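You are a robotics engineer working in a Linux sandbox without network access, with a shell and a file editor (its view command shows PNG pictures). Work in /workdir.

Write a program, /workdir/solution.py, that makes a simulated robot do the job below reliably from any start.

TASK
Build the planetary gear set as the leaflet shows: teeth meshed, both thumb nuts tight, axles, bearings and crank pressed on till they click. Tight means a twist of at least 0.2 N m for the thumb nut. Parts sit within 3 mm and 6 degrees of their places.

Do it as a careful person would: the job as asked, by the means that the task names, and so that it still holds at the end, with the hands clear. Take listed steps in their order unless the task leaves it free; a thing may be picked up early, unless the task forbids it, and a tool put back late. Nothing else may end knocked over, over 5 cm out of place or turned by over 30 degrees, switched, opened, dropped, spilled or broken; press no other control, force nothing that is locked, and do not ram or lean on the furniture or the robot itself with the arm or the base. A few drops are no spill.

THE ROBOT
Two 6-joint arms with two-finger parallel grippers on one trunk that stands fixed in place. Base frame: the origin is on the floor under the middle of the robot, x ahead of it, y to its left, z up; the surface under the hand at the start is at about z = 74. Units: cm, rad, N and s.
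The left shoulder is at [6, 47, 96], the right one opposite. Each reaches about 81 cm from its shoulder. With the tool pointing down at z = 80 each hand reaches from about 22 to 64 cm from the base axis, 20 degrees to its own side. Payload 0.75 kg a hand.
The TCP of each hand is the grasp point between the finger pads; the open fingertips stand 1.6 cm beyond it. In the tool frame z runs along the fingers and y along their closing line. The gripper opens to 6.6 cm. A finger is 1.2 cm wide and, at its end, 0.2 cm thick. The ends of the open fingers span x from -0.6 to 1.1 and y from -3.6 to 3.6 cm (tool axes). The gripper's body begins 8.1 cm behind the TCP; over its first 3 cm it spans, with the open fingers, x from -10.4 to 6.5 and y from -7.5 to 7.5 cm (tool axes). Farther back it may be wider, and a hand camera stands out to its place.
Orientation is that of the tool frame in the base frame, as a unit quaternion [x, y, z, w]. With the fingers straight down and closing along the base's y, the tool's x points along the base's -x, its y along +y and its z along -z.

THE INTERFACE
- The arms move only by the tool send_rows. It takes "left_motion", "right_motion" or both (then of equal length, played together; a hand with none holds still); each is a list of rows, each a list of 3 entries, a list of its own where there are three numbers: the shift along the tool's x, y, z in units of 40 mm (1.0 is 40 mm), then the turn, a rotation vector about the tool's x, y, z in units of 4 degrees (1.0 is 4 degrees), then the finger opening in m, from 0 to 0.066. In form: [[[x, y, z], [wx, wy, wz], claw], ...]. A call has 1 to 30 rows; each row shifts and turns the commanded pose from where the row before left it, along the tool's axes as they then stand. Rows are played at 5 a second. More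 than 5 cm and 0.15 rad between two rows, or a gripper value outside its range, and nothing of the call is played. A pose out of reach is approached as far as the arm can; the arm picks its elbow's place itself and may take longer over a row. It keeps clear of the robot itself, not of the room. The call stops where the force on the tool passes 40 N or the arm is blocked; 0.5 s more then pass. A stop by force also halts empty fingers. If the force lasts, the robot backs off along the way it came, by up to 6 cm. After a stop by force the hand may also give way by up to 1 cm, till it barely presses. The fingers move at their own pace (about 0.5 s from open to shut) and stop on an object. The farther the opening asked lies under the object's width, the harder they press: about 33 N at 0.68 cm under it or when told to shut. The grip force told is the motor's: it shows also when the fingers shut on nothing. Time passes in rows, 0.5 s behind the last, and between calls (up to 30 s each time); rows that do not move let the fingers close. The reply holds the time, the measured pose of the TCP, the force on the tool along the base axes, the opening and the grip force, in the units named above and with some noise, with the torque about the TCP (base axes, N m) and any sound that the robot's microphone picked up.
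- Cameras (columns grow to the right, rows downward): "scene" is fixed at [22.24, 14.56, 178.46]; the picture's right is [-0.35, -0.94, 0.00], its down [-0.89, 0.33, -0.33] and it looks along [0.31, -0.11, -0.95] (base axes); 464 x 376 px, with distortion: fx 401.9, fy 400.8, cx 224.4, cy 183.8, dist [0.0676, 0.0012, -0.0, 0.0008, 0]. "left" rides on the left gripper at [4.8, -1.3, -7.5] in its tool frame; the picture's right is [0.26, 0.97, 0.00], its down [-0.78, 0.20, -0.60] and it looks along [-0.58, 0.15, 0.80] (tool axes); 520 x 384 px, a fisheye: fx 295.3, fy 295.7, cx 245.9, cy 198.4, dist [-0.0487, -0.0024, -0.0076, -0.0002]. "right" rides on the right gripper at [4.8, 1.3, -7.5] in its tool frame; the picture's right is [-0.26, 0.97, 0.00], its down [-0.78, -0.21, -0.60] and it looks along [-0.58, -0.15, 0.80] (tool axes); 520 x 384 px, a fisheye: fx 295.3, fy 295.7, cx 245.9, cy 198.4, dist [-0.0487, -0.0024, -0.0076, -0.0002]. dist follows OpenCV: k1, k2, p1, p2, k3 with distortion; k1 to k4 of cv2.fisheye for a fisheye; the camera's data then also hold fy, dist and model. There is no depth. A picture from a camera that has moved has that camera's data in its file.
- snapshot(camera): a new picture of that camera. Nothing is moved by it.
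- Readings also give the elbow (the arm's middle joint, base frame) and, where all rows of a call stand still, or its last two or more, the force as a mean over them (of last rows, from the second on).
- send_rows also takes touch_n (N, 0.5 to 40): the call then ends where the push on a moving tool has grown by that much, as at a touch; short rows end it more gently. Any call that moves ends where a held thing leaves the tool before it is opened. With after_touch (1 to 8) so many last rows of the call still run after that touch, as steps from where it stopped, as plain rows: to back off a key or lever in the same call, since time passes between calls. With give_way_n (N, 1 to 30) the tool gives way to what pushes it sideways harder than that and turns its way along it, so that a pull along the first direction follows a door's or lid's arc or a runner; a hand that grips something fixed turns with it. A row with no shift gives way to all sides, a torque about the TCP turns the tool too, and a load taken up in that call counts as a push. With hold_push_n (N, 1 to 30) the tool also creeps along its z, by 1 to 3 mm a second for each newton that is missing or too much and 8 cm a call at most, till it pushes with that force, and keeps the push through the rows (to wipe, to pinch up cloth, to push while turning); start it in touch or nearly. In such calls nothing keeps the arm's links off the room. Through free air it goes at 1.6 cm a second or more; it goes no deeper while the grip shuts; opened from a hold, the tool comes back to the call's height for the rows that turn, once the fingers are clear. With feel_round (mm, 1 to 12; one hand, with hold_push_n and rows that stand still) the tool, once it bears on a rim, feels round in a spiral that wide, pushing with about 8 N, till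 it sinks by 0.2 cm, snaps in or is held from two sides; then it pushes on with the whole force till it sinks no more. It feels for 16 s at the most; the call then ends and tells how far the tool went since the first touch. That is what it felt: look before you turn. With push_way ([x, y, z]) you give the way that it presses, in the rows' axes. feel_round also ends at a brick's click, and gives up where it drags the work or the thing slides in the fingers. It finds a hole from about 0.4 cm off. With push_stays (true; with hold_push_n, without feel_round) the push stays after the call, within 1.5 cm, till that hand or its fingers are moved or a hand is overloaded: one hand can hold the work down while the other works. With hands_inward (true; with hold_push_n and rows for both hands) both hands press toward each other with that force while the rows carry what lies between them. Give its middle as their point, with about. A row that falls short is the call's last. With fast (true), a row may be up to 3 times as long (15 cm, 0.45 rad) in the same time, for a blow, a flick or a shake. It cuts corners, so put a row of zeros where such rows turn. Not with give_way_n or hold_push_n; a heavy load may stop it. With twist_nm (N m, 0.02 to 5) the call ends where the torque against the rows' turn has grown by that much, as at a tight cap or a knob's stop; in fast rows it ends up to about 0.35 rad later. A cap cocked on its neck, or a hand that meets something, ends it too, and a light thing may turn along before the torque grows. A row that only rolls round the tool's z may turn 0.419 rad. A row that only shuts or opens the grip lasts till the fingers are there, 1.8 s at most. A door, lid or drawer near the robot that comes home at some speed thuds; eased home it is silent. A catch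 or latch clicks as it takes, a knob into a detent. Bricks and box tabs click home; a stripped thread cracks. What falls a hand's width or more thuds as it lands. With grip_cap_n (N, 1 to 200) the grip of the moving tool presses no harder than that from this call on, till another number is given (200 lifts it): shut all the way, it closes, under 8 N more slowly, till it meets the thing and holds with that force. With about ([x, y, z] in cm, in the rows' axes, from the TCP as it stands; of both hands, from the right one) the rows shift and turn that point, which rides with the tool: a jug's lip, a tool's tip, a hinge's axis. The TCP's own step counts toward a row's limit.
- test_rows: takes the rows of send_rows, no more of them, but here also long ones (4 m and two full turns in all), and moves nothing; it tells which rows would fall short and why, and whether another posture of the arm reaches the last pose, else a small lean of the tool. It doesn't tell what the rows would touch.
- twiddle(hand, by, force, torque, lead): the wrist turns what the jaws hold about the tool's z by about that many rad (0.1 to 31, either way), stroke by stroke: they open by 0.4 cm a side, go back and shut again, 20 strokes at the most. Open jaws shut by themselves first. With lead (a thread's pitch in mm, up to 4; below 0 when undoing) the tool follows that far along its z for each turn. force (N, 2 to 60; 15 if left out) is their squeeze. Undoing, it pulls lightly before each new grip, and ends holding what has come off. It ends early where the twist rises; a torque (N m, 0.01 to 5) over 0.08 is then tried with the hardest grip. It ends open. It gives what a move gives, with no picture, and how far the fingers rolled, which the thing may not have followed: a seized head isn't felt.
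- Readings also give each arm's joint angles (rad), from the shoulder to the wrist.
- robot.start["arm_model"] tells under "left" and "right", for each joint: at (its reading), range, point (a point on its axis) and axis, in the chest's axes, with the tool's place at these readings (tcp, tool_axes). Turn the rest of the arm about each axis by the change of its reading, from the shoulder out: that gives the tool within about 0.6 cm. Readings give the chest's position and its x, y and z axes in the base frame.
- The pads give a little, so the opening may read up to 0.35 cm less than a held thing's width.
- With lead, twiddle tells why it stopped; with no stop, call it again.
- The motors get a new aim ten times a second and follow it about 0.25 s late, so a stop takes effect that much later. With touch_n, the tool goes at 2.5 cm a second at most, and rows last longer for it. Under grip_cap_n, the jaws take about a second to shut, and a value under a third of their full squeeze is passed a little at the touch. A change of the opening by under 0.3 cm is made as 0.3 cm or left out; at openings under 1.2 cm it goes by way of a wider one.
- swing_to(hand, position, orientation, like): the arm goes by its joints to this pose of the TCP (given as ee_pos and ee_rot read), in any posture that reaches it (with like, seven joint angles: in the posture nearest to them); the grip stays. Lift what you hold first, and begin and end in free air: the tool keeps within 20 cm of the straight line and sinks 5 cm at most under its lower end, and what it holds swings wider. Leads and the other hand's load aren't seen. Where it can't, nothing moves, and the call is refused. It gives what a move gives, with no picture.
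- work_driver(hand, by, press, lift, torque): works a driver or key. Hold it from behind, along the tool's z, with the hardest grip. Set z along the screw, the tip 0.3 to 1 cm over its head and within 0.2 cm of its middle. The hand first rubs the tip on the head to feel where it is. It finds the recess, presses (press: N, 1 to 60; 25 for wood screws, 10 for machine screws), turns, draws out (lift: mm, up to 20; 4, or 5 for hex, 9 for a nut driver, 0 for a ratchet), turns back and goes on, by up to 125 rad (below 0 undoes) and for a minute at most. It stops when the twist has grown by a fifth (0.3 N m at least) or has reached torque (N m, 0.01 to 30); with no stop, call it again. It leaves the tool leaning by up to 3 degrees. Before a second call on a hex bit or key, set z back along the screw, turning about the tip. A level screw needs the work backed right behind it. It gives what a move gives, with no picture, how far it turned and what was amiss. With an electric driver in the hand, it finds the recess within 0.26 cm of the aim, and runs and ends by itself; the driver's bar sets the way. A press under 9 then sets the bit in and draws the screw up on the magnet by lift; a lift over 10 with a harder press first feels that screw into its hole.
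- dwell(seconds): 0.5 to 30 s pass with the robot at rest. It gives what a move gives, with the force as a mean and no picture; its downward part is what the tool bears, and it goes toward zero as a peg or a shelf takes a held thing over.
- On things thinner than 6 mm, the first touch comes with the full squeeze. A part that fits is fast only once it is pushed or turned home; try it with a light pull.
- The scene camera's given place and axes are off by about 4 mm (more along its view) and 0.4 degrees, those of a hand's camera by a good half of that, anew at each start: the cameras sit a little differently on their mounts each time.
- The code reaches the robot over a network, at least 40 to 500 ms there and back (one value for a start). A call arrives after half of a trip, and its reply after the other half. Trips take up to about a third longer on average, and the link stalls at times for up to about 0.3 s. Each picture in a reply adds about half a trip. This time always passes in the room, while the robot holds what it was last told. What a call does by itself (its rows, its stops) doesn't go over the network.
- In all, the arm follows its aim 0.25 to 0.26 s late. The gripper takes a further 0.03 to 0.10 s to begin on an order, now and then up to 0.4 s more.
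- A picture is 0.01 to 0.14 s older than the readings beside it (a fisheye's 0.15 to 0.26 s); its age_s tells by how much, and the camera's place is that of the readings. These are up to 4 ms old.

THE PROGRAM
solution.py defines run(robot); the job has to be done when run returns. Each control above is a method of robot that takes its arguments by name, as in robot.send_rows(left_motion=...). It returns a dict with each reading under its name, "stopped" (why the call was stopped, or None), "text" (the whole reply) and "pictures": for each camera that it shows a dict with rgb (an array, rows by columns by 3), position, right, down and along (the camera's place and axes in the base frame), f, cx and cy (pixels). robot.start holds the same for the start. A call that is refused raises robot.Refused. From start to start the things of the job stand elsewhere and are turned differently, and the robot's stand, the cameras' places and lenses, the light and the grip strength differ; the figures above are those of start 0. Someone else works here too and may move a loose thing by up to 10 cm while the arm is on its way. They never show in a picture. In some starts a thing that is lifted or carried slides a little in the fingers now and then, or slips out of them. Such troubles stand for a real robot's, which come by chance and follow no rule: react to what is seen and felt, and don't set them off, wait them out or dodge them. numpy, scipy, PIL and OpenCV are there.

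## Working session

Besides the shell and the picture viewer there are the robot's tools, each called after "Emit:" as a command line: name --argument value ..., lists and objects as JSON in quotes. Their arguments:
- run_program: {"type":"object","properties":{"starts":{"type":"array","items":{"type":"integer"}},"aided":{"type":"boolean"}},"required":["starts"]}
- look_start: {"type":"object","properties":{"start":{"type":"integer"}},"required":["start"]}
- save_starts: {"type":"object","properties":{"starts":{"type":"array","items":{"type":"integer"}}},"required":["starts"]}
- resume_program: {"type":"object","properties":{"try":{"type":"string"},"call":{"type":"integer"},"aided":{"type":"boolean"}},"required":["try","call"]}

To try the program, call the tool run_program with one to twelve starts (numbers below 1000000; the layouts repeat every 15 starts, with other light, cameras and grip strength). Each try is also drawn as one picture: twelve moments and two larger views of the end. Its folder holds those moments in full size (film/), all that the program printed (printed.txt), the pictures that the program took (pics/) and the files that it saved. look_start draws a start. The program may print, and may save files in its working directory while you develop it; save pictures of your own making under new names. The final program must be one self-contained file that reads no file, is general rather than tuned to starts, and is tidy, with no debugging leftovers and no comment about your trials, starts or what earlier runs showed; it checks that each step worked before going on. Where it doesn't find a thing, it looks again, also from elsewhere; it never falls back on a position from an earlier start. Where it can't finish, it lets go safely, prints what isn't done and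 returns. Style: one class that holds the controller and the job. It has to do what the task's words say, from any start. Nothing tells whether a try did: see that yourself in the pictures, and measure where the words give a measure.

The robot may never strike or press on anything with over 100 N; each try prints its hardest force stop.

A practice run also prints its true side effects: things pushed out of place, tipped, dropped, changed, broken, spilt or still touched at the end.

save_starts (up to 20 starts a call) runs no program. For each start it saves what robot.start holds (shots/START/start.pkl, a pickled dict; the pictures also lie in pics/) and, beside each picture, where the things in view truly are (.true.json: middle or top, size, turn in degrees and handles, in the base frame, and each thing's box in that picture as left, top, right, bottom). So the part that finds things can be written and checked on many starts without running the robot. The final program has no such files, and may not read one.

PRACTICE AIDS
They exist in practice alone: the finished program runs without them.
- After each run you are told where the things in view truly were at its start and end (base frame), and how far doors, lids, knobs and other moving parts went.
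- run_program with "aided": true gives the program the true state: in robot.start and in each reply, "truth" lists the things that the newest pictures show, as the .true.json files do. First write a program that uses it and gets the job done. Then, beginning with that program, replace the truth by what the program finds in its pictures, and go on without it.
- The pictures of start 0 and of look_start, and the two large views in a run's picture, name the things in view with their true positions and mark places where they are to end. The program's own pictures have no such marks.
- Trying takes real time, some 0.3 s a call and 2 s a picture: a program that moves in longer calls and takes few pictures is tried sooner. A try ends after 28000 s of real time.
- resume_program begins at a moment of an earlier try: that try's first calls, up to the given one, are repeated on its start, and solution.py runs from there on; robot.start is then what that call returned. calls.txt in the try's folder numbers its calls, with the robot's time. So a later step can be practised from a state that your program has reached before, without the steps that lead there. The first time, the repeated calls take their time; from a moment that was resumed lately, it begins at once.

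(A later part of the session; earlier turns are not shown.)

```bash
cd /workdir && cat src/d_control.py
```

```text
class GearSetBuilder:
    """The controller of both arms and the job."""

    def __init__(self, robot):
        self.robot = robot
        self.reply = robot.start
        self.aim = {hand: self.reading(hand) for hand in SHOULDER}
        self.claw = {hand: OPEN for hand in SHOULDER}
        self.lead = {hand: np.zeros(6) for hand in SHOULDER}
        self.sag = {hand: np.array([0, -0.009, 0, 0, 0, 0]) for hand in SHOULDER}
        self.given_mount = {hand: inverse(self.reading(hand)) @ camera_pose(robot.start["pictures"][hand])
                            for hand in SHOULDER}
        self.mount = dict(self.given_mount)
        self.joint_error = {hand: np.zeros(6) for hand in SHOULDER}
        self.place_error = {hand: np.zeros(3) for hand in SHOULDER}
        self.wood = {}
        self.clicks = 0
        self.scene_error = np.zeros(3)
        self.front = None
        self.parts = []
        self.plate = None
        self.working = None
        self.carried = None

    # ------------------------------------------------------------ moving

    def reading(self, hand):
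        """The tool's pose as the motors tell it."""
        return pose(self.reply[hand + "_ee_pos"], Rotation.from_quat(self.reply[hand + "_ee_rot"]).as_matrix())

    def motor_joints(self, hand, reading):
        joints = arm_joints(hand, reading)
        return np.array(self.reply[hand + "_joint angles"])[[0, 1, 3, 4, 5, 6]] if joints is None else joints

    def corrected(self, hand, reading):
        """Where the tool truly is at a reading."""
        joints = self.motor_joints(hand, reading) + self.joint_error[hand]
        return shifted(arm_pose(hand, joints), self.place_error[hand])

    def tool(self, hand):
        return self.corrected(hand, self.reading(hand))

    def tips(self, hand):
        return apply(self.tool(hand), TIPS)

    def opening(self, hand):
        return self.reply[hand + "_gripper_width"]

    def joints_for(self, hand, tool):
        """What the motors read when the tool truly has that pose, or None."""
        joints = arm_joints(hand, shifted(tool, -self.place_error[hand]))
        return None if joints is None else joints - self.joint_error[hand]

    def strain(self, hand, tool):
        return strain_of(self.joints_for(hand, tool))

    def joints(self, hand):
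        return self.motor_joints(hand, self.reading(hand))

    def note(self, hand, reply, aim=None):
        """Takes in a reply; without an aim, the commanded pose is now the measured one."""
        self.reply = reply
        self.clicks += any(sound in str(reply.get("heard", "")) for sound in ("snap", "click"))
        self.aim[hand] = self.reading(hand) if aim is None else aim
        if aim is None:
            self.lead[hand] = np.clip(-self.sag[hand], -DEAD_BAND, DEAD_BAND)
            self.trace("STOPPED", reply["stopped"])
        if self.carried and self.opening(self.working) < 0.4 * GRIPS[self.carried.kind][1]:
            part, self.carried = self.carried, None
            part.frame, part.lost = upright(*self.tips(hand)[:2]), True
            raise Mishap(f"the {part.kind} slipped out of the fingers")
        return reply

    def play(self, hand, aims, rest=0, **options):
        """Sends the commanded pose through a list of poses, with still rows after them."""
        aims = [step for start, end in zip([self.aim[hand], *aims], aims) for step in bridged(start, end)]
        aims += [aims[-1] if aims else self.aim[hand]] * rest
        for first in range(0, len(aims), 30):
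            rows, last = [], self.aim[hand]
            for aim in aims[first:first + 30]:
                step = inverse(last) @ aim
                rows.append([np.round(step[:3, 3] / 4, 7).tolist(),
                             np.round(np.degrees(turn_vector(step[:3, :3])) / 4, 7).tolist(), self.claw[hand] / 100])
                last = aim
            reply = self.robot.send_rows(**{hand + "_motion": rows}, **options)
            self.note(hand, reply, None if reply["stopped"] else last)
            if reply["stopped"]:
                break
        return self.reply

    def drive(self, hand, path, rest=0, free=True, load=0.0, **options):
        """Takes the joints along a path, commanding each ahead of it by its sag and its friction.

        A move in free air shows the sag anew; load is a further offset at the path's end.
        """
        aims, last = [], self.joints(hand)
        whole = np.abs(np.diff([last, *path], axis=0)).sum(axis=0)
        for count, joints in enumerate(path, 1):
            pull = np.clip((joints - last) / np.minimum(0.002, whole / len(path) + 1e-9), -1, 1)
            behind = np.maximum(0.85 * DEAD_BAND - np.sign(pull) * self.lead[hand], 0)
            self.lead[hand] = self.lead[hand] + pull * behind
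            command = joints + self.sag[hand] + self.lead[hand] + load * count / len(path)
            aims.append(arm_pose(hand, command))
            last = joints
        reply = self.play(hand, aims, rest, **options)
        if free and not reply["stopped"]:
            self.sag[hand] = command - self.lead[hand] - self.joints(hand)
        return reply

    def go(self, hand, goal, pace=3.5, **options):
        """Moves the tool straight to a pose, by pace cm a row at the most."""
        start, now, end = self.tool(hand), self.joints(hand), self.joints_for(hand, goal)
        if end is None:
            raise RuntimeError("a pose is out of reach")
        rows = 1.5 * max(np.linalg.norm(goal[:3, 3] - start[:3, 3]) / pace, np.abs(end - now).max() / 0.11,
                         np.linalg.norm(difference(goal, start)[3:]) / 0.1)
        ways = np.linspace(0, 1, int(np.ceil(max(rows, 1))) + 1)[1:]
        path = []
        for way in ways ** 2 * (3 - 2 * ways):
            between = now + way * (end - now)
            axes = arm_pose(hand, between + self.joint_error[hand])[:3, :3]
            joints = self.joints_for(hand, pose(start[:3, 3] + way * (goal[:3, 3] - start[:3, 3]), axes))
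            path.append(between if joints is None else joints)
        path = np.array(path)
        still = np.abs(path - now).max(axis=0) < 0.003
        path[:, still] = now[still]
        return self.drive(hand, path, **options)

    def jacobian(self, hand, point):
        """How a point of the tool moves (cm per rad) and the tool turns with each joint."""
        joints = self.joints(hand) + self.joint_error[hand]
        here = arm_pose(hand, joints) @ pose(point)
        return np.stack([difference(arm_pose(hand, joints + 1e-5 * unit) @ pose(point), here) / 1e-5
                         for unit in np.eye(6)], axis=1)

    def nudge(self, hand, shift, yaw, point=TIPS, wiggle=0.02):
        """Moves a point of the tool a short way with the fewest joints, rolling to and fro to keep them loose."""
        slopes, step = self.jacobian(hand, point), np.zeros(6)
        step[FINE_JOINTS] = np.linalg.solve(slopes[np.ix_([0, 1, 2, 5], FINE_JOINTS)], np.r_[shift, yaw])
        slight = np.abs(step) * np.linalg.norm(slopes[:3], axis=0) < 0.025
        slight[1] |= abs(shift[2]) < 0.1
        slight[5] = False
        step[slight & (step * self.lead[hand] < 0)] = 0
        path = self.joints(hand) + np.outer([0.3, 0.6, 0.85, 1.0], step)
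        path[:, 5] += wiggle * np.array([1, 0, -1, 0])
        return self.drive(hand, path)

    def push(self, hand, force, point=TIPS, wiggle=0.0):
        """Presses a point of the tool straight down on what it touches; gives the point's height."""
        torque = -force * self.jacobian(hand, point)[2] / 100
        self.lead[hand] = np.clip(torque / 1.5, -1, 1) * 0.85 * DEAD_BAND
        before = self.motor_joints(hand, self.aim[hand])
        command = self.joints(hand) + self.sag[hand] + self.lead[hand] + torque / STIFFNESS
        path = before + np.outer([0.35, 0.7, 1, 1, 1, 1], command - before)
        path[:, 5] += wiggle * np.array([0.5, 1, 0, -1, -0.5, 0])
        self.play(hand, [arm_pose(hand, joints) for joints in path])
        return apply(self.tool(hand), point)[2]

    def roll(self, hand, angle, pace=0.4, **options):
        """Turns the tool about its own axis, by pace rad a row at the most."""
        angles = np.linspace(0, angle, int(abs(angle) / pace) + 2)[1:]
        return self.play(hand, [self.aim[hand] @ upright(0, 0, 0, part) for part in angles], **options)

    def grip(self, hand, opening, **options):
        self.claw[hand] = float(np.clip(opening, 0, OPEN))
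        self.play(hand, [], rest=1, **options)
        return self.opening(hand)

    # ------------------------------------------------------------ looking

    def look(self, camera):
        """A new view; that of a hand knows the tool's pose and leaves out its own fingers."""
        if camera != "scene":
            self.play(camera, [], rest=1)
        picture = self.robot.snapshot(camera=camera)["pictures"][camera]
        if camera == "scene":
            view = make_view(picture, shifted(camera_pose(picture), self.scene_error))
        else:
            reading = camera_pose(picture) @ inverse(self.given_mount[camera])
            tool = self.corrected(camera, reading)
            view = make_view(picture, tool @ self.mount[camera])
            view.update(reading=reading, tool=tool, rim=view["blind"])
            view["blind"] = view["rim"] | paint_fingers(view, self.mount[camera], self.opening(camera))
        if self.wood.get(camera) is None:
            self.wood[camera] = wood_colour(view)
        if self.wood[camera] is not None:
            view["wood"] = self.wood[camera]
        return view

    def outlook(self, hand, place, height, turned=0.0, tilt=0, back=0.0):
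        """The most upright pose within reach, with the fingertips at a height, whose camera faces a place."""
        azimuth = bearing(hand, place) + turned
        tools = [hand_pose(np.r_[place[:2], height] - heading(azimuth) * ((height - place[2]) * np.tan(lean + 0.35) + back),
                           azimuth, lean) for lean in np.radians(np.arange(tilt, 52, 3))]
        return min(tools, key=lambda tool: max(self.strain(hand, tool), 0.8))

    def hidden(self, view, part):
        """The pixels where other parts may stand before a part."""
        mask = np.zeros_like(view["blind"])
        eye = view["eye"][:3, 3]
        for other in self.parts:
            before = np.linalg.norm(other.frame[:3, 3] - eye) < np.linalg.norm(part.frame[:3, 3] - eye)
            same = other.kind == part.kind and apart(other.frame[:3, 3], part.frame[:3, 3]) < 2.5
            if before and not same and not other.lost and other.kind not in ("plate", "rack"):
                paint(view, SHAPES[other.kind], other.frame, mask)
        return mask

    def spot(self, view, part, slack, search=0, rise=0.1, lean=0.005, phase=True, share=0.55):
        """Fits a part to a view, trying every phase of its teeth; tells the share of its edges found."""
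        pitch = TOOTH_PITCH.get(part.kind, 0)
        spread = [slack, slack, rise, lean, lean, 0.1 * slack if part.kind in ("plate", "bridge") else pitch + EXACT]
        blind = self.hidden(view, part)
        fits = [fit_part(view, SHAPES[part.kind], part.frame @ upright(0, 0, 0, pitch * k / 4), spread, search, blind)
                for k in range(4 if pitch and phase else 1)]
        frame, found, count, _ = max(fits, key=lambda fit: fit[1])
        self.trace("spot", part.kind, found, count, 10 * difference(frame, part.frame)[:3], np.degrees(difference(frame, part.frame)[3:]))
        if found > share and count >= 12:
            part.frame = frame
        return found > share and count >= 12

    def spot_held(self, view, part):
        """Fits a held part to a view of its hand, both as it was taken and as if it had slid between the fingers."""
        form, axes = SHAPES.get("held " + part.kind, SHAPES[part.kind]), block_diag(*[view["tool"][:3, :3]] * 2)
        spin = np.r_[np.zeros(3), part.frame[:3, 2]] * (0.1 if part.kind in TOOTH_PITCH else 0.007)
        fits = [fit_edges(view, lambda frame: outline(view, form, frame), part.frame,
                          axes @ np.diag(np.square(spread)) @ axes.T + np.outer(spin, spin), search)
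                for spread, search in (([0.07, 0.07, 0.15, 0.02, 0.02, EXACT], 0), ([0.3, 0.07, 0.4, 0.02, 0.15, EXACT], 14))]
        self.trace("held", part.kind, *[word for fit in fits for word in (fit[1], fit[2], 10 * difference(fit[0], part.frame)[:3] @ axes[:3, :3], np.degrees(difference(fit[0], part.frame)[3:] @ axes[:3, :3]))])
        frame, share, count, _ = fits[int(fits[1][1] > fits[0][1] + 0.1)]
        if share > 0.55 and count >= 12 and part.kind != "axle":
            part.frame = frame

    def assembly(self):
        """The (shape, frame) pairs that are fast on the plate, and those that lie on it with some play."""
        axles = [part.frame[:3, 3] for part in self.parts if part.built and part.kind == "axle"]
        holes = [(circle(0.4, *hole[:2], 14), PLATE_TOP, "dark") for hole in AXLES
                 if all(apart(axle, apply(self.plate.frame, hole)) > 1 for axle in axles)]
        fast = [(dict(SHAPES["plate"], marks=holes), self.plate.frame)]
        fast += [(SHAPES["post"], self.plate.frame @ pose(post)) for post in POSTS]
        loose = []
        for part in self.parts:
            if part.built:
                (loose if part.kind in PLAYING else fast).append((SHAPES.get("set " + part.kind, SHAPES[part.kind]), part.frame))
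                if part.kind == "sun":
                    fast.append((SHAPES["shaft"], part.frame))
        return fast, loose

    def on_plate(self, frame):
        return inverse(self.plate.frame) @ frame

    def put_plate(self, frame):
        """Notes a new frame of the plate, and with it of all that is built on it."""
        for part in self.parts:
            if part.built:
                part.frame = frame @ self.on_plate(part.frame)
        self.plate.frame = frame

    def spot_plate(self, view, doubt=PLATE_DOUBT, search=8):
        """Fits the plate and what is fast on it to a view; gives the doubt that is left, or None."""
        blind = np.zeros_like(view["blind"])
        for part in self.parts:
            if part is not self.plate and part.kind != "rack" and not part.built:
                paint(view, SHAPES[part.kind], part.frame, blind)
        edges = joint_outline(view, *self.assembly(), self.plate.frame)
        frame, share, count, left = fit_edges(view, lambda _: edges, self.plate.frame, doubt, search, blind)
        self.trace("spot", "plate", share, count, 10 * difference(frame, self.plate.frame)[:3], np.degrees(difference(frame, self.plate.frame)[3:]), 10 * np.sqrt(np.diag(left))[:3])
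        self.debug = edges, blind, left
        if share < 0.5 or count < 25:
            return None
        self.put_plate(frame)
        return left

    # ------------------------------------------------------------ setting up

    def find_fingers(self, hand):
        """Takes the camera's true place on the hand from where it shows the open fingers against the table."""
        points, tangents = finger_outline(hand)
        colours = np.full(len(points), "dark", object)
        for x, y in ((46, 50), (42, 35), (50, 42), (42, 20)):
            self.travel(hand, hand_pose([x, -y * MIRROR[hand], 92], 0))
            view = self.look(hand)
            view.update(eye=self.given_mount[hand], blind=view["rim"])
            frame, share, _, _ = fit_edges(view, lambda _: (points, tangents, colours), np.eye(4),
                                           np.diag(np.square([0.4] * 3 + [EXACT] * 3)), search=20)
            self.trace("spot", "fingers", share, 10 * frame[:3, 3])
            if share > 0.75:
                self.mount[hand] = inverse(frame) @ self.given_mount[hand]
                return
        raise RuntimeError(f"the {hand} camera doesn't show its own fingers")

    def fit_joints(self, sights):
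        """Fits the errors of the joints' readings to sights (hand, reading, plate in the tool frame, weights)."""
        def misses(x):
            errors = dict(zip(SHOULDER, x[3:].reshape(2, 9)))
            out = [error / [.02, .02, .02, .06, .04, .08, .3, .3, .4] for error in errors.values()]
            for hand, reading, seen, weights in sights:
                tool = shifted(arm_pose(hand, self.motor_joints(hand, reading) + errors[hand][:6]), errors[hand][6:])
                out.append(weights @ difference(tool @ seen, upright(x[0], x[1], TABLE, x[2])))
            return np.concatenate(out)

        start = np.r_[self.plate.frame[:2, 3], yaw_of(self.plate.frame), np.zeros(18)]
        fit = least_squares(misses, start, loss="soft_l1", f_scale=2)
        for hand, error in zip(SHOULDER, fit.x[3:].reshape(2, 9)):
            self.joint_error[hand], self.place_error[hand] = error[:6], error[6:]
        self.plate.frame = upright(fit.x[0], fit.x[1], TABLE, fit.x[2])
        self.trace("joints", np.sqrt(np.mean(fit.fun[18:] ** 2)), 1000 * fit.x[3:9], 10 * fit.x[9:12], 1000 * fit.x[12:18], 10 * fit.x[18:])

    def calibrate(self):
        """Learns the arms' errors from views of the plate in various postures."""
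        wide = np.diag(np.square([1.5, 1.5, 1.5, 0.08, 0.08, 0.1]))
        play = np.diag(np.square([0.07] * 3 + [0.004] * 3))
        stands = [(92, 0, 0, 0), (88, 0.5, 0, 2), (88, -0.5, 0, 2), (87, 0, 25, -3), (87, 0, 0, 6),
                  (96, 0.25, 10, 0), (96, -0.25, 10, 0), (90, 0, 15, 3)]
        sights = []
        for hand in SHOULDER:
            count = 0
            for stand in stands:
                self.travel(hand, self.outlook(hand, self.plate.frame[:3, 3], *stand))
                view = self.look(hand)
                left = self.spot_plate(view, wide, 20 if count > 1 else 48)
                if left is not None:
                    weights = np.linalg.inv(np.linalg.cholesky(left + play))
                    sights.append((hand, view["reading"], inverse(view["tool"]) @ self.plate.frame, weights))
                    self.fit_joints(sights)
                    count += 1
                if count == 5:
                    break
            if count < 3:
                raise RuntimeError(f"the {hand} camera doesn't show the base plate well")

    def loose(self, kind):
        return [part for part in self.parts if part.kind == kind and not part.built]

    def others(self, part):
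        return [other for other in self.parts if other is not part]

    def sighted(self, view, kind):
        """The frames at which a view shows loose parts of a kind; a hand's view must show their edges too."""
        taken = [part for part in self.parts if (part.kind != kind or part.built) and not part.lost
                 and not (kind == "sun" and part.kind in ("rack", "axle", "bearing"))]
        for frame, likeness in sightings(view, kind, TABLE + (RACK[kind][0][2] if kind in RACK else 0)):
            sure = likeness > 0.45
            if likeness > 0.3 and "tool" in view:
                trial = new_part(kind, frame)
                sure = self.spot(view, trial, 0.5, 5, share=0.7)
                frame = upright(*trial.frame[:2, 3], frame[2, 3], yaw_of(trial.frame))
            if sure and room(kind, frame, taken) > -0.6:
                yield frame

    def take_stock(self, view):
        """Brings the places of the loose parts up to date with a view."""
        for kind, count in KIT.items():
            missing = count - sum(part.kind == kind for part in self.parts)
            parts = [part for part in self.loose(kind) if part.lost or ("tool" in view and part is not self.plate)]
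            if not (missing or parts) or ("tool" not in view and SHAPES[kind]["radius"] < 1.8):
                continue
            frames = list(self.sighted(view, kind))
            frames.sort(key=lambda frame: min([99] + [apart(frame[:3, 3], part.frame[:3, 3]) for part in self.loose(kind)]))
            for frame in frames:
                near = [part for part in self.loose(kind) if apart(part.frame[:3, 3], frame[:3, 3]) < 2.5]
                if not near and missing:
                    self.parts.append(new_part(kind, frame))
                    missing -= 1
                    continue
                gone = [part for part in parts if part.lost or count == 1]
                fitting = [part for part in parts if any(part is one for one in near or gone)]
                if fitting:
                    part = min(fitting, key=lambda part: apart(part.frame[:3, 3], frame[:3, 3]))
                    self.trace("stock", kind, 10 * (frame[:2, 3] - part.frame[:2, 3]))
                    part.frame, part.lost = frame, False
                    parts = [other for other in parts if other is not part]
        self.plate = next(iter(self.loose("plate")), None)

    def search(self, hands, done, least=0):
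        """Takes stock from one outlook after another, at least so many a hand, till done() holds."""
        for hand in hands:
            self.claw[hand] = OPEN
            for count, (x, y) in enumerate(((48, 20), (48, 42), (62, 32), (44, 4), (62, 12), (60, 52), (68, 38))):
                if count >= least and done():
                    break
                self.travel(hand, self.outlook(hand, np.array([x, -y * MIRROR[hand], TABLE]), 95))
                self.take_stock(self.look(hand))
        return done()

    def unseen(self, kinds=KIT):
        return [kind for kind in kinds if len(self.loose(kind)) < KIT[kind]]

    def find_rack(self):
        """Finds the rack with the axles and the bearings round the sun gear that stands in it."""
        hand, sun = "right", self.loose("sun")[0]
        for aside, turned in ((-3, 0), (0, 0.35), (3, 0), (-3, -0.35)):
            self.travel(hand, self.outlook(hand, sun.frame[:3, 3] + [2, aside, 0], 91, turned))
            view = self.look(hand)
            self.take_stock(view)
            rack = rack_frame(view, sun.frame)
            if rack is not None:
                parts = [new_part(kind, rack @ pose(at)) for kind in ("axle", "bearing") for at in RACK[kind]]
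                if all(self.spot(view, part, 0.5, 6) for part in parts if part.kind == "bearing"):
                    self.parts += [new_part("rack", rack), *parts]
                    return
        raise RuntimeError("the axles and the bearings are nowhere to be seen")

    def set_up(self):
        """Finds all parts and learns the errors of the arms and the cameras."""
        scenes = [self.look("scene")]
        for hand in SHOULDER:
            self.find_fingers(hand)
        self.park()
        scenes.append(self.look("scene"))
        for view in scenes:
            self.take_stock(view)
        if not self.search(SHOULDER, lambda: self.plate is not None):
            raise RuntimeError("the base plate is nowhere to be seen")
        before = self.plate.frame[:3, 3]
        self.calibrate()
        self.scene_error = self.plate.frame[:3, 3] - before
        for part in self.others(self.plate):
            part.frame = shifted(part.frame, self.scene_error)
        self.front = max(table_front(view) for view in scenes)[1] + self.scene_error[0]
        self.search(["right"], lambda: not self.unseen(SMALL), least=4)
        self.search(["left"], lambda: not self.unseen(["ring", "bridge", "planet"]), least=3)
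        if not self.search(SHOULDER, lambda: not self.unseen()):
            raise RuntimeError("not to be seen: " + ", ".join(self.unseen()))
        self.find_rack()
```

```bash
cd /workdir && cat src/e_hand.py src/f_site.py
```

```text
    # ------------------------------------------------------------ planning

    def best_pose(self, hand, part, held, frame, yaws, spread):
        """The tool's pose that has a held part at a frame, turned by the best of the yaws, and its merit."""
        points = hand_points(hand, min(GRIPS[part.kind][1] + spread, OPEN))
        others = [other for other in self.parts if other is not part and apart(other.frame[:3, 3], frame[:3, 3]) < 22]
        best = None, -np.inf
        for yaw in yaws:
            tool = frame @ upright(0, 0, 0, yaw) @ inverse(held)
            askew = abs(wrap(np.arctan2(-tool[0, 1], tool[1, 1]) - bearing(hand, tool[:3, 3])))
            cost = 0.5 * askew ** 2 + 0.06 * (180 - lean_of(tool))
            if askew < 2.0 and 8 - cost > best[1]:
                high = raised(tool, max(SAFE - apply(tool, TIPS)[2], 0))
                cost += max(self.strain(hand, tool), self.strain(hand, high))
            if askew < 2.0 and 8 - cost > best[1]:
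                merit = 10 * min(clearance(apply(tool, points), others), 0.8) - cost
                best = (tool, merit) if merit > best[1] else best
        return best

    def best_hold(self, hand, part, goal):
        """The hold that serves best both to take a part and to have it at a goal, and its merit."""
        best = None, -np.inf
        for held in holds_of(part.kind, off_middle=hand == "left"):
            if 8 - 0.06 * (180 - lean_of(held)) > best[1]:
                merit = min(self.best_pose(hand, part, held, frame, yaws_of(part.kind), spread)[1]
                            for frame, spread in ((part.frame, 1.8), (goal, 1.0)))
                best = (held, merit) if merit > best[1] else best
        return best

    def passing_place(self, part, goal):
        """A free place on the table where the left hand can put a part and the right hand take it to a goal."""
        places = [upright(x, y) for x in np.arange(self.front + 3, 54, 1.5) for y in np.arange(-8, 14, 1.5)]
        places = [place for place in places if room(part.kind, place, self.others(part)) > 1.5]
        places.sort(key=lambda place: max(apart(place[:3, 3], shoulder) + 3 * MIRROR[hand]
                                          for hand, shoulder in SHOULDER.items()))
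        best, origin = (None, None, 0.0), part.frame
        for place in places[:24:3]:
            held, merit = self.best_hold("left", part, place)
            part.frame = place
            merit = min(merit, self.best_hold("right", part, goal)[1])
            part.frame = origin
            best = (place, held, merit) if merit > best[2] else best
        return best

    # ------------------------------------------------------------ handling

    def load(self, hand):
        return self.reply[hand + "_force"][2]

    def travel(self, hand, goal, height=SAFE):
        """Goes to a pose by way of a safe height of the fingertips, once the other hand is out of the way."""
        if self.working != hand:
            self.park()
        self.working, tool = hand, self.tool(hand)
        far = apart(tool[:3, 3], goal[:3, 3]) > 1.5 or np.linalg.norm(difference(goal, tool)[3:]) > 0.3
        for stage in (tool, goal) if far else ():
            lack = height - apply(stage, TIPS)[2]
            if lack > 0.5:
                stage = raised(stage, lack)
                while self.strain(hand, stage) > 1.5 and apart(stage[:3, 3], SHOULDER[hand]) > 45:
                    stage = shifted(stage, -0.5 * heading(bearing(hand, stage[:3, 3])))
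                self.go(hand, stage)
        self.go(hand, goal, pace=2.5)

    def park(self):
        if self.working:
            self.travel(self.working, hand_pose([32, -46 * MIRROR[self.working], 94], 0))
        self.working = None

    def come_down(self, hand, place, point=TIPS, within=0.1):
        """Brings a point of the tool down to a place, in steps that correct its way."""
        for _ in range(7):
            miss = place - apply(self.tool(hand), point)
            if miss[2] > -within and np.hypot(*miss[:2]) < 0.2:
                break
            self.nudge(hand, np.r_[miss[:2], min(miss[2] * (0.55 if miss[2] < -0.3 else 0.7), 0)], 0, point)
        return place - apply(self.tool(hand), point)

    def rub_in(self, hand, held, mouth, depth=0.25, force=4.0, wiggle=0.03, tries=16):
        """Lowers a held part into a mouth; while it bears on the rim, it is rubbed toward and round the middle."""
        sag, free, rubs = self.sag[hand], self.load(hand), 0
        for _ in range(tries + 10):
            miss = difference(mouth, self.tool(hand) @ held)
            if miss[2] > depth or rubs > tries:
                break
            load = self.load(hand) - free
            side = miss[:2]
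            if load > 1.5 and miss[2] > -0.25:
                rubs += 1
                side = side + 0.018 * max(rubs - 4, 0) * heading(1.1 * rubs)[:2]
                side *= np.clip(np.linalg.norm(side), 0.1, 0.2) / (np.linalg.norm(side) + 1e-9)
            down = np.clip((force - load) / 15, 0, 0.25) if miss[2] > -0.45 else -0.55 * miss[2]
            self.nudge(hand, np.r_[side, -down], np.clip(miss[5], -0.05, 0.05), held[:3, 3], wiggle)
            miss = -difference(mouth, self.tool(hand) @ held)
            self.trace("rub", 10 * miss[:3] @ rot_z(bearing(hand, mouth[:3, 3])), np.degrees(miss[3:]), self.reply[hand + "_force"])
        self.sag[hand] = sag
        return miss[2] > depth

    def slide_down(self, hand, point, height, wiggle=0.04):
        """Runs a part that is on its way in down to a height, working it loose where it sticks."""
        line, free, tries = self.tool(hand), 1.5, 0
        start = apply(line, point)[2]
        while tries < 5:
            now = apply(self.tool(hand), point)[2]
            if now > height + 0.3 and self.load(hand) - free < 5:
                self.go(hand, raised(line, max(now - 1.2, height + 0.05) - start), pace=0.4, free=False)
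            else:
                self.push(hand, 3 + tries, point, wiggle * (1 + 0.5 * tries))
            after = apply(self.tool(hand), point)[2]
            self.trace("slide", 10 * (apply(self.tool(hand), point) - np.r_[apply(line, point)[:2], height]), self.reply[hand + "_force"])
            tries += after > now - 0.05
            if after < height + (0.35 if tries else 0.12):
                break
        return after - height

    def press_home(self, hand, clicks, point=TIPS, most=33):
        """Presses harder and harder till there have been more clicks than so many."""
        for force in range(8, 60, 6):
            if self.clicks > clicks or self.reply["stopped"] or (force > 8 and self.load(hand) > most):
                break
            z = self.push(hand, force, point)
            self.trace("press", force, z, self.reply[hand + "_force"], self.clicks)
        self.push(hand, 0, point)
        return self.clicks > clicks

    def insist(self, there, part):
        if not there:
            part.lost = True
            raise Mishap(f"the {part.kind} isn't where it was")

    def take(self, hand, part, held):
        """Grips a part and lifts it off; gives its pose in the tool frame."""
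        width = GRIPS[part.kind][1]
        self.claw[hand] = OPEN
        for far in (True, False):
            tool = self.best_pose(hand, part, held, upright(*part.frame[:3, 3], yaw_of(part.frame)), yaws_of(part.kind), 1.8)[0]
            above = max(TABLE + 9 - apply(tool, TIPS)[2], 5) if far else 1.2
            self.travel(hand, shifted(tool, above * (UP - 0.7 * far * tool[:3, 2] * [1, 1, 0])))
            self.insist(self.spot(self.look(hand), part, 1.0 if far else 0.4, 24 if far else 8), part)
            self.claw[hand] = min(width + 1.8, OPEN)
        spot = apply(inverse(held), TIPS)
        yaw = yaw_of(part.frame) if part.kind == "bridge" else yaw_of(self.tool(hand) @ held)
        miss = self.come_down(hand, apply(upright(*part.frame[:3, 3], yaw), spot))
        self.grip(hand, 0)
        self.trace("gripped", part.kind, 10 * miss, self.opening(hand), 180 - lean_of(held))
        if abs(self.opening(hand) - width + 0.15) > 0.35:
            self.grip(hand, width + 1.8)
            self.insist(False, part)
        self.carried = part
        seen = inverse(self.tool(hand)) @ part.frame
        seen[1, 3] = held[1, 3]
        seen[:3, :3] = turn(np.cross(seen[:3, 2], seen[:3, 2] * [1, 0, 1])) @ seen[:3, :3]
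        if part.kind == "bridge":
            seen[:3, :3] = turn(np.cross(seen[:3, 0], seen[:3, 0] * [1, 0, 1])) @ seen[:3, :3]
        self.go(hand, raised(self.tool(hand), 2.5), pace=0.6, free=False)
        return seen

    def release(self, hand, part, held):
        part.frame, self.carried = self.tool(hand) @ held, None
        self.grip(hand, GRIPS[part.kind][1] + 1.0)
        self.go(hand, raised(self.tool(hand), max(SHAPES[part.kind]["height"] - GRIPS[part.kind][0] + 1.2, 2.5)),
                pace=0.8, free=False)

    def set_down(self, hand, part, held, frame):
        """Stands a held part on the table."""
        tool = self.best_pose(hand, part, held, frame, yaws_of(part.kind), 1.0)[0]
        self.travel(hand, raised(tool, 1.0))
        self.come_down(hand, apply(tool, TIPS) + 0.1 * UP)
        self.push(hand, 1.5)
        self.release(hand, part, held)
        part.frame = upright(*part.frame[:2, 3], TABLE, yaw_of(part.frame))

    def draw_nearer(self, hand, part):
        """Hooks the fingertips into the bridge's pocket and draws it toward the shoulder, into the hand's reach."""
        start = part.frame[:3, 3]
        azimuth = bearing(hand, start)
        way = apart(start, SHOULDER[hand]) - 50
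        shifts = [-way * heading(azimuth + turned) for turned in (0, -0.25, 0.25, -0.5, 0.5)]
        shift = max(shifts, key=lambda shift: min(2, *(room(part.kind, shifted(part.frame, share * shift),
                                                            self.others(part)) for share in (0.25, 0.5, 0.75, 1))))
        tilt = min(np.radians(np.arange(20, 47, 2)),
                   key=lambda tilt: 3 * tilt + self.strain(hand, hand_pose(start + 0.5 * UP, azimuth, tilt)))
        self.claw[hand] = OPEN
        for above, slack, search in ((7.0, 1.0, 24), (2.5, 0.4, 8)):
            back = 0.5 * (above - 2.5) * heading(azimuth)
            self.travel(hand, hand_pose(part.frame[:3, 3] + above * UP - back, azimuth, tilt))
            self.insist(self.spot(self.look(hand), part, slack, search), part)
        self.grip(hand, 0)
        self.come_down(hand, part.frame[:3, 3] + 0.75 * UP + 0.25 * heading(azimuth))
        self.trace("hook", self.tips(hand) - part.frame[:3, 3], self.reply[hand + "_force"])
        low = hand_pose(np.r_[self.tips(hand)[:2], TABLE + 0.7], azimuth, tilt)
        for share in (0.1, 0.4, 0.7, 1.0):
            self.go(hand, shifted(low, share * shift), pace=0.8)
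            self.trace("draw", self.tips(hand), self.reply[hand + "_force"])
        self.go(hand, raised(self.tool(hand), 3), pace=1)
        part.frame = shifted(part.frame, shift * (1 - 0.5 / way))

    def measure_plate(self, view, doubt=PLATE_DOUBT):
        """Fits the plate to a view, if need be from farther off; gives the doubt that is left."""
        for scale, search in ((1, 8), (16, 30), (50, 60)):
            left = self.spot_plate(view, doubt * scale, search)
            if left is not None:
                return left
        raise RuntimeError("the base plate isn't where it was")

    def level_plate(self):
        self.put_plate(upright(*self.plate.frame[:2, 3], TABLE, yaw_of(self.plate.frame)))

    # ------------------------------------------------------------ bringing the plate within reach

    def plate_state(self):
        return np.r_[self.plate.frame[:2, 3], yaw_of(self.plate.frame)]

    def site_fault(self, states):
        """By how much the plate's posts lie beyond the upright right hand, or its corners over the table's edge."""
        farthest = np.abs(plate_points(states, POSTS) - complex(*SHOULDER["right"][:2])).max(axis=-1)
        return np.maximum(farthest - UPRIGHT_REACH, self.front - plate_points(states, PLATE_CORNERS).real.min(axis=-1))

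    def plan_pulls(self, count=5000):
        """Tries series of pulls at the posts; gives the best one's first post and goal, and the ways of its pulls."""
        draw, shoulder = np.random.default_rng(0).uniform, complex(*SHOULDER["right"][:2])
        azimuth = draw(0.45, 0.85, count)
        middle = shoulder + draw(47, 55, count) * np.exp(1j * azimuth)
        axis = POSTS[0, 0] * np.exp(1j * (azimuth + draw(-2.6, -1.0, count)))
        axis *= np.sign((axis * np.exp(-1j * self.plate_state()[2])).real)
        side = np.sign(draw(-1, 1, count))
        states, cost, ways, plans = np.tile(self.plate_state(), (count, 1)), np.zeros(count), [], []
        gaps = {id(part): np.full(count, 9.0) for part in self.others(self.plate) if part.kind not in RACK}
        for number in range(3):
            post = states[:, 0] + 1j * states[:, 1] + side * POSTS[0, 0] * np.exp(1j * states[:, 2])
            goal = post + (middle + side * axis - post) * np.minimum(draw(0.4, 1.6 + number, count), 1.1)
            first = first if number else (side, goal)
            ways.append(pulled(states, side, goal))
            states, side, far = ways[-1][:, -1], -side, np.abs(post - shoulder)
            cost = cost + 1 + 0.03 * np.abs(goal - post) + 0.1 * np.maximum(far - UPRIGHT_REACH, 0) + 99 * (far > 69)
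            cost += 10 * np.maximum(self.front - plate_points(ways[-1], PLATE_CORNERS).real.min(axis=(1, 2)), 0)
            total = cost + 10 * np.maximum(self.site_fault(states) + 0.8, 0)
            for part in self.others(self.plate):
                if id(part) in gaps:
                    gaps[id(part)] = np.minimum(gaps[id(part)], plate_gap(ways[-1], part))
                    lack = np.maximum(CLEAR - gaps[id(part)], 0)
                    total += 2.5 * (lack > 0) if part.kind in SMALL else 3 * lack ** 2
            best = np.argmin(total)
            plans.append((total[best], int(first[0][best] < 0), first[1][best], [way[best] for way in ways]))
        self.trace("plan", [round(plan[0], 1) for plan in plans])
        return min(plans, key=lambda plan: plan[0])[1:]

    def put_aside(self, part, ways):
        """Moves a small part to a free place off the plate's ways."""
        def worth(place):
            free = min(room(part.kind, place, self.others(part)), plate_gap(np.vstack(ways), new_part(part.kind, place)) - 1)
            return min(free, 3.5) - 0.03 * apart(place[:3, 3], part.frame[:3, 3])

        span = [other.frame[1, 3] for other in self.parts]
        places = [upright(x, y) for x in np.arange(self.front + 3.5, 62) for y in np.arange(min(span) - 2, -10)
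                  if 36 < apart([x, y], SHOULDER["right"]) < UPRIGHT_REACH - 1]
        place = max(places, key=worth)
        held = self.take("right", part, self.best_hold("right", part, place)[0])
        self.set_down("right", part, held, place)

    def pull(self, index, goal):
        """Draws the plate over the table by one of its posts."""
        hand, post = "right", new_part("post", self.plate.frame @ pose(POSTS[index]))
        end = upright(goal.real, goal.imag, TABLE, yaw_of(post.frame))
        held = self.best_hold(hand, post, end)[0]
        self.claw[hand] = 3.0
        tool = self.best_pose(hand, post, held, post.frame, yaws_of("post"), 1.8)[0]
        self.travel(hand, raised(tool, POST_TOP + 1 - GRIPS["post"][0]))
        self.measure_plate(self.look(hand))
        spot = apply(self.plate.frame, POSTS[index])
        tool = shifted(tool, spot - post.frame[:3, 3])
        self.go(hand, raised(tool, 1.0), pace=1.5)
        self.come_down(hand, apply(tool, TIPS), within=0.2)
        if abs(self.grip(hand, 0) - GRIPS["post"][1]) < 0.4:
            self.go(hand, shifted(self.tool(hand), (end[:3, 3] - spot) * [1, 1, 0]), pace=0.8, free=False, rest=1)
            self.trace("pulled", self.tips(hand) - end[:3, 3], self.reply[hand + "_force"])
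            reached = (self.tool(hand) @ held)[:2, 3] @ [1, 1j]
            x, y, yaw = pulled(self.plate_state()[None], 1 - 2 * index, reached)[0, -1]
            self.put_plate(upright(x, y, TABLE, yaw))
            self.push(hand, 0)
        self.grip(hand, 3.0)
        self.go(hand, raised(self.tool(hand), 6), pace=1.5)
        self.claw[hand] = OPEN
        self.travel(hand, self.outlook(hand, self.plate.frame[:3, 3], 90))
        view = self.look(hand)
        before = self.plate.frame
        for turned in (0, 0.15, -0.15, 0.3, -0.3):
            self.put_plate(before @ pose(POSTS[index]) @ upright(0, 0, 0, turned) @ pose(-POSTS[index]))
            if self.spot_plate(view, np.diag(np.square([0.8, 0.8, 0.15, 0.01, 0.01, 0.1])), 16) is not None:
                break
        self.measure_plate(view)
        self.level_plate()
        self.trace("plate", self.plate_state() * [1, 1, 57.3], "off by", np.degrees(yaw_of(self.plate.frame) - yaw_of(before)), self.site_fault(self.plate_state()))
        self.take_stock(view)

    def bring_plate_near(self):
        for _ in range(9):
            if self.site_fault(self.plate_state()) < 0:
                return
            index, goal, ways = self.plan_pulls()
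            for part in self.others(self.plate):
                if part.kind in SMALL and plate_gap(ways[0], part) < CLEAR:
                    self.persist(self.put_aside, part, ways)
            self.pull(index, goal)
        raise RuntimeError("the base plate can't be brought within reach")
```

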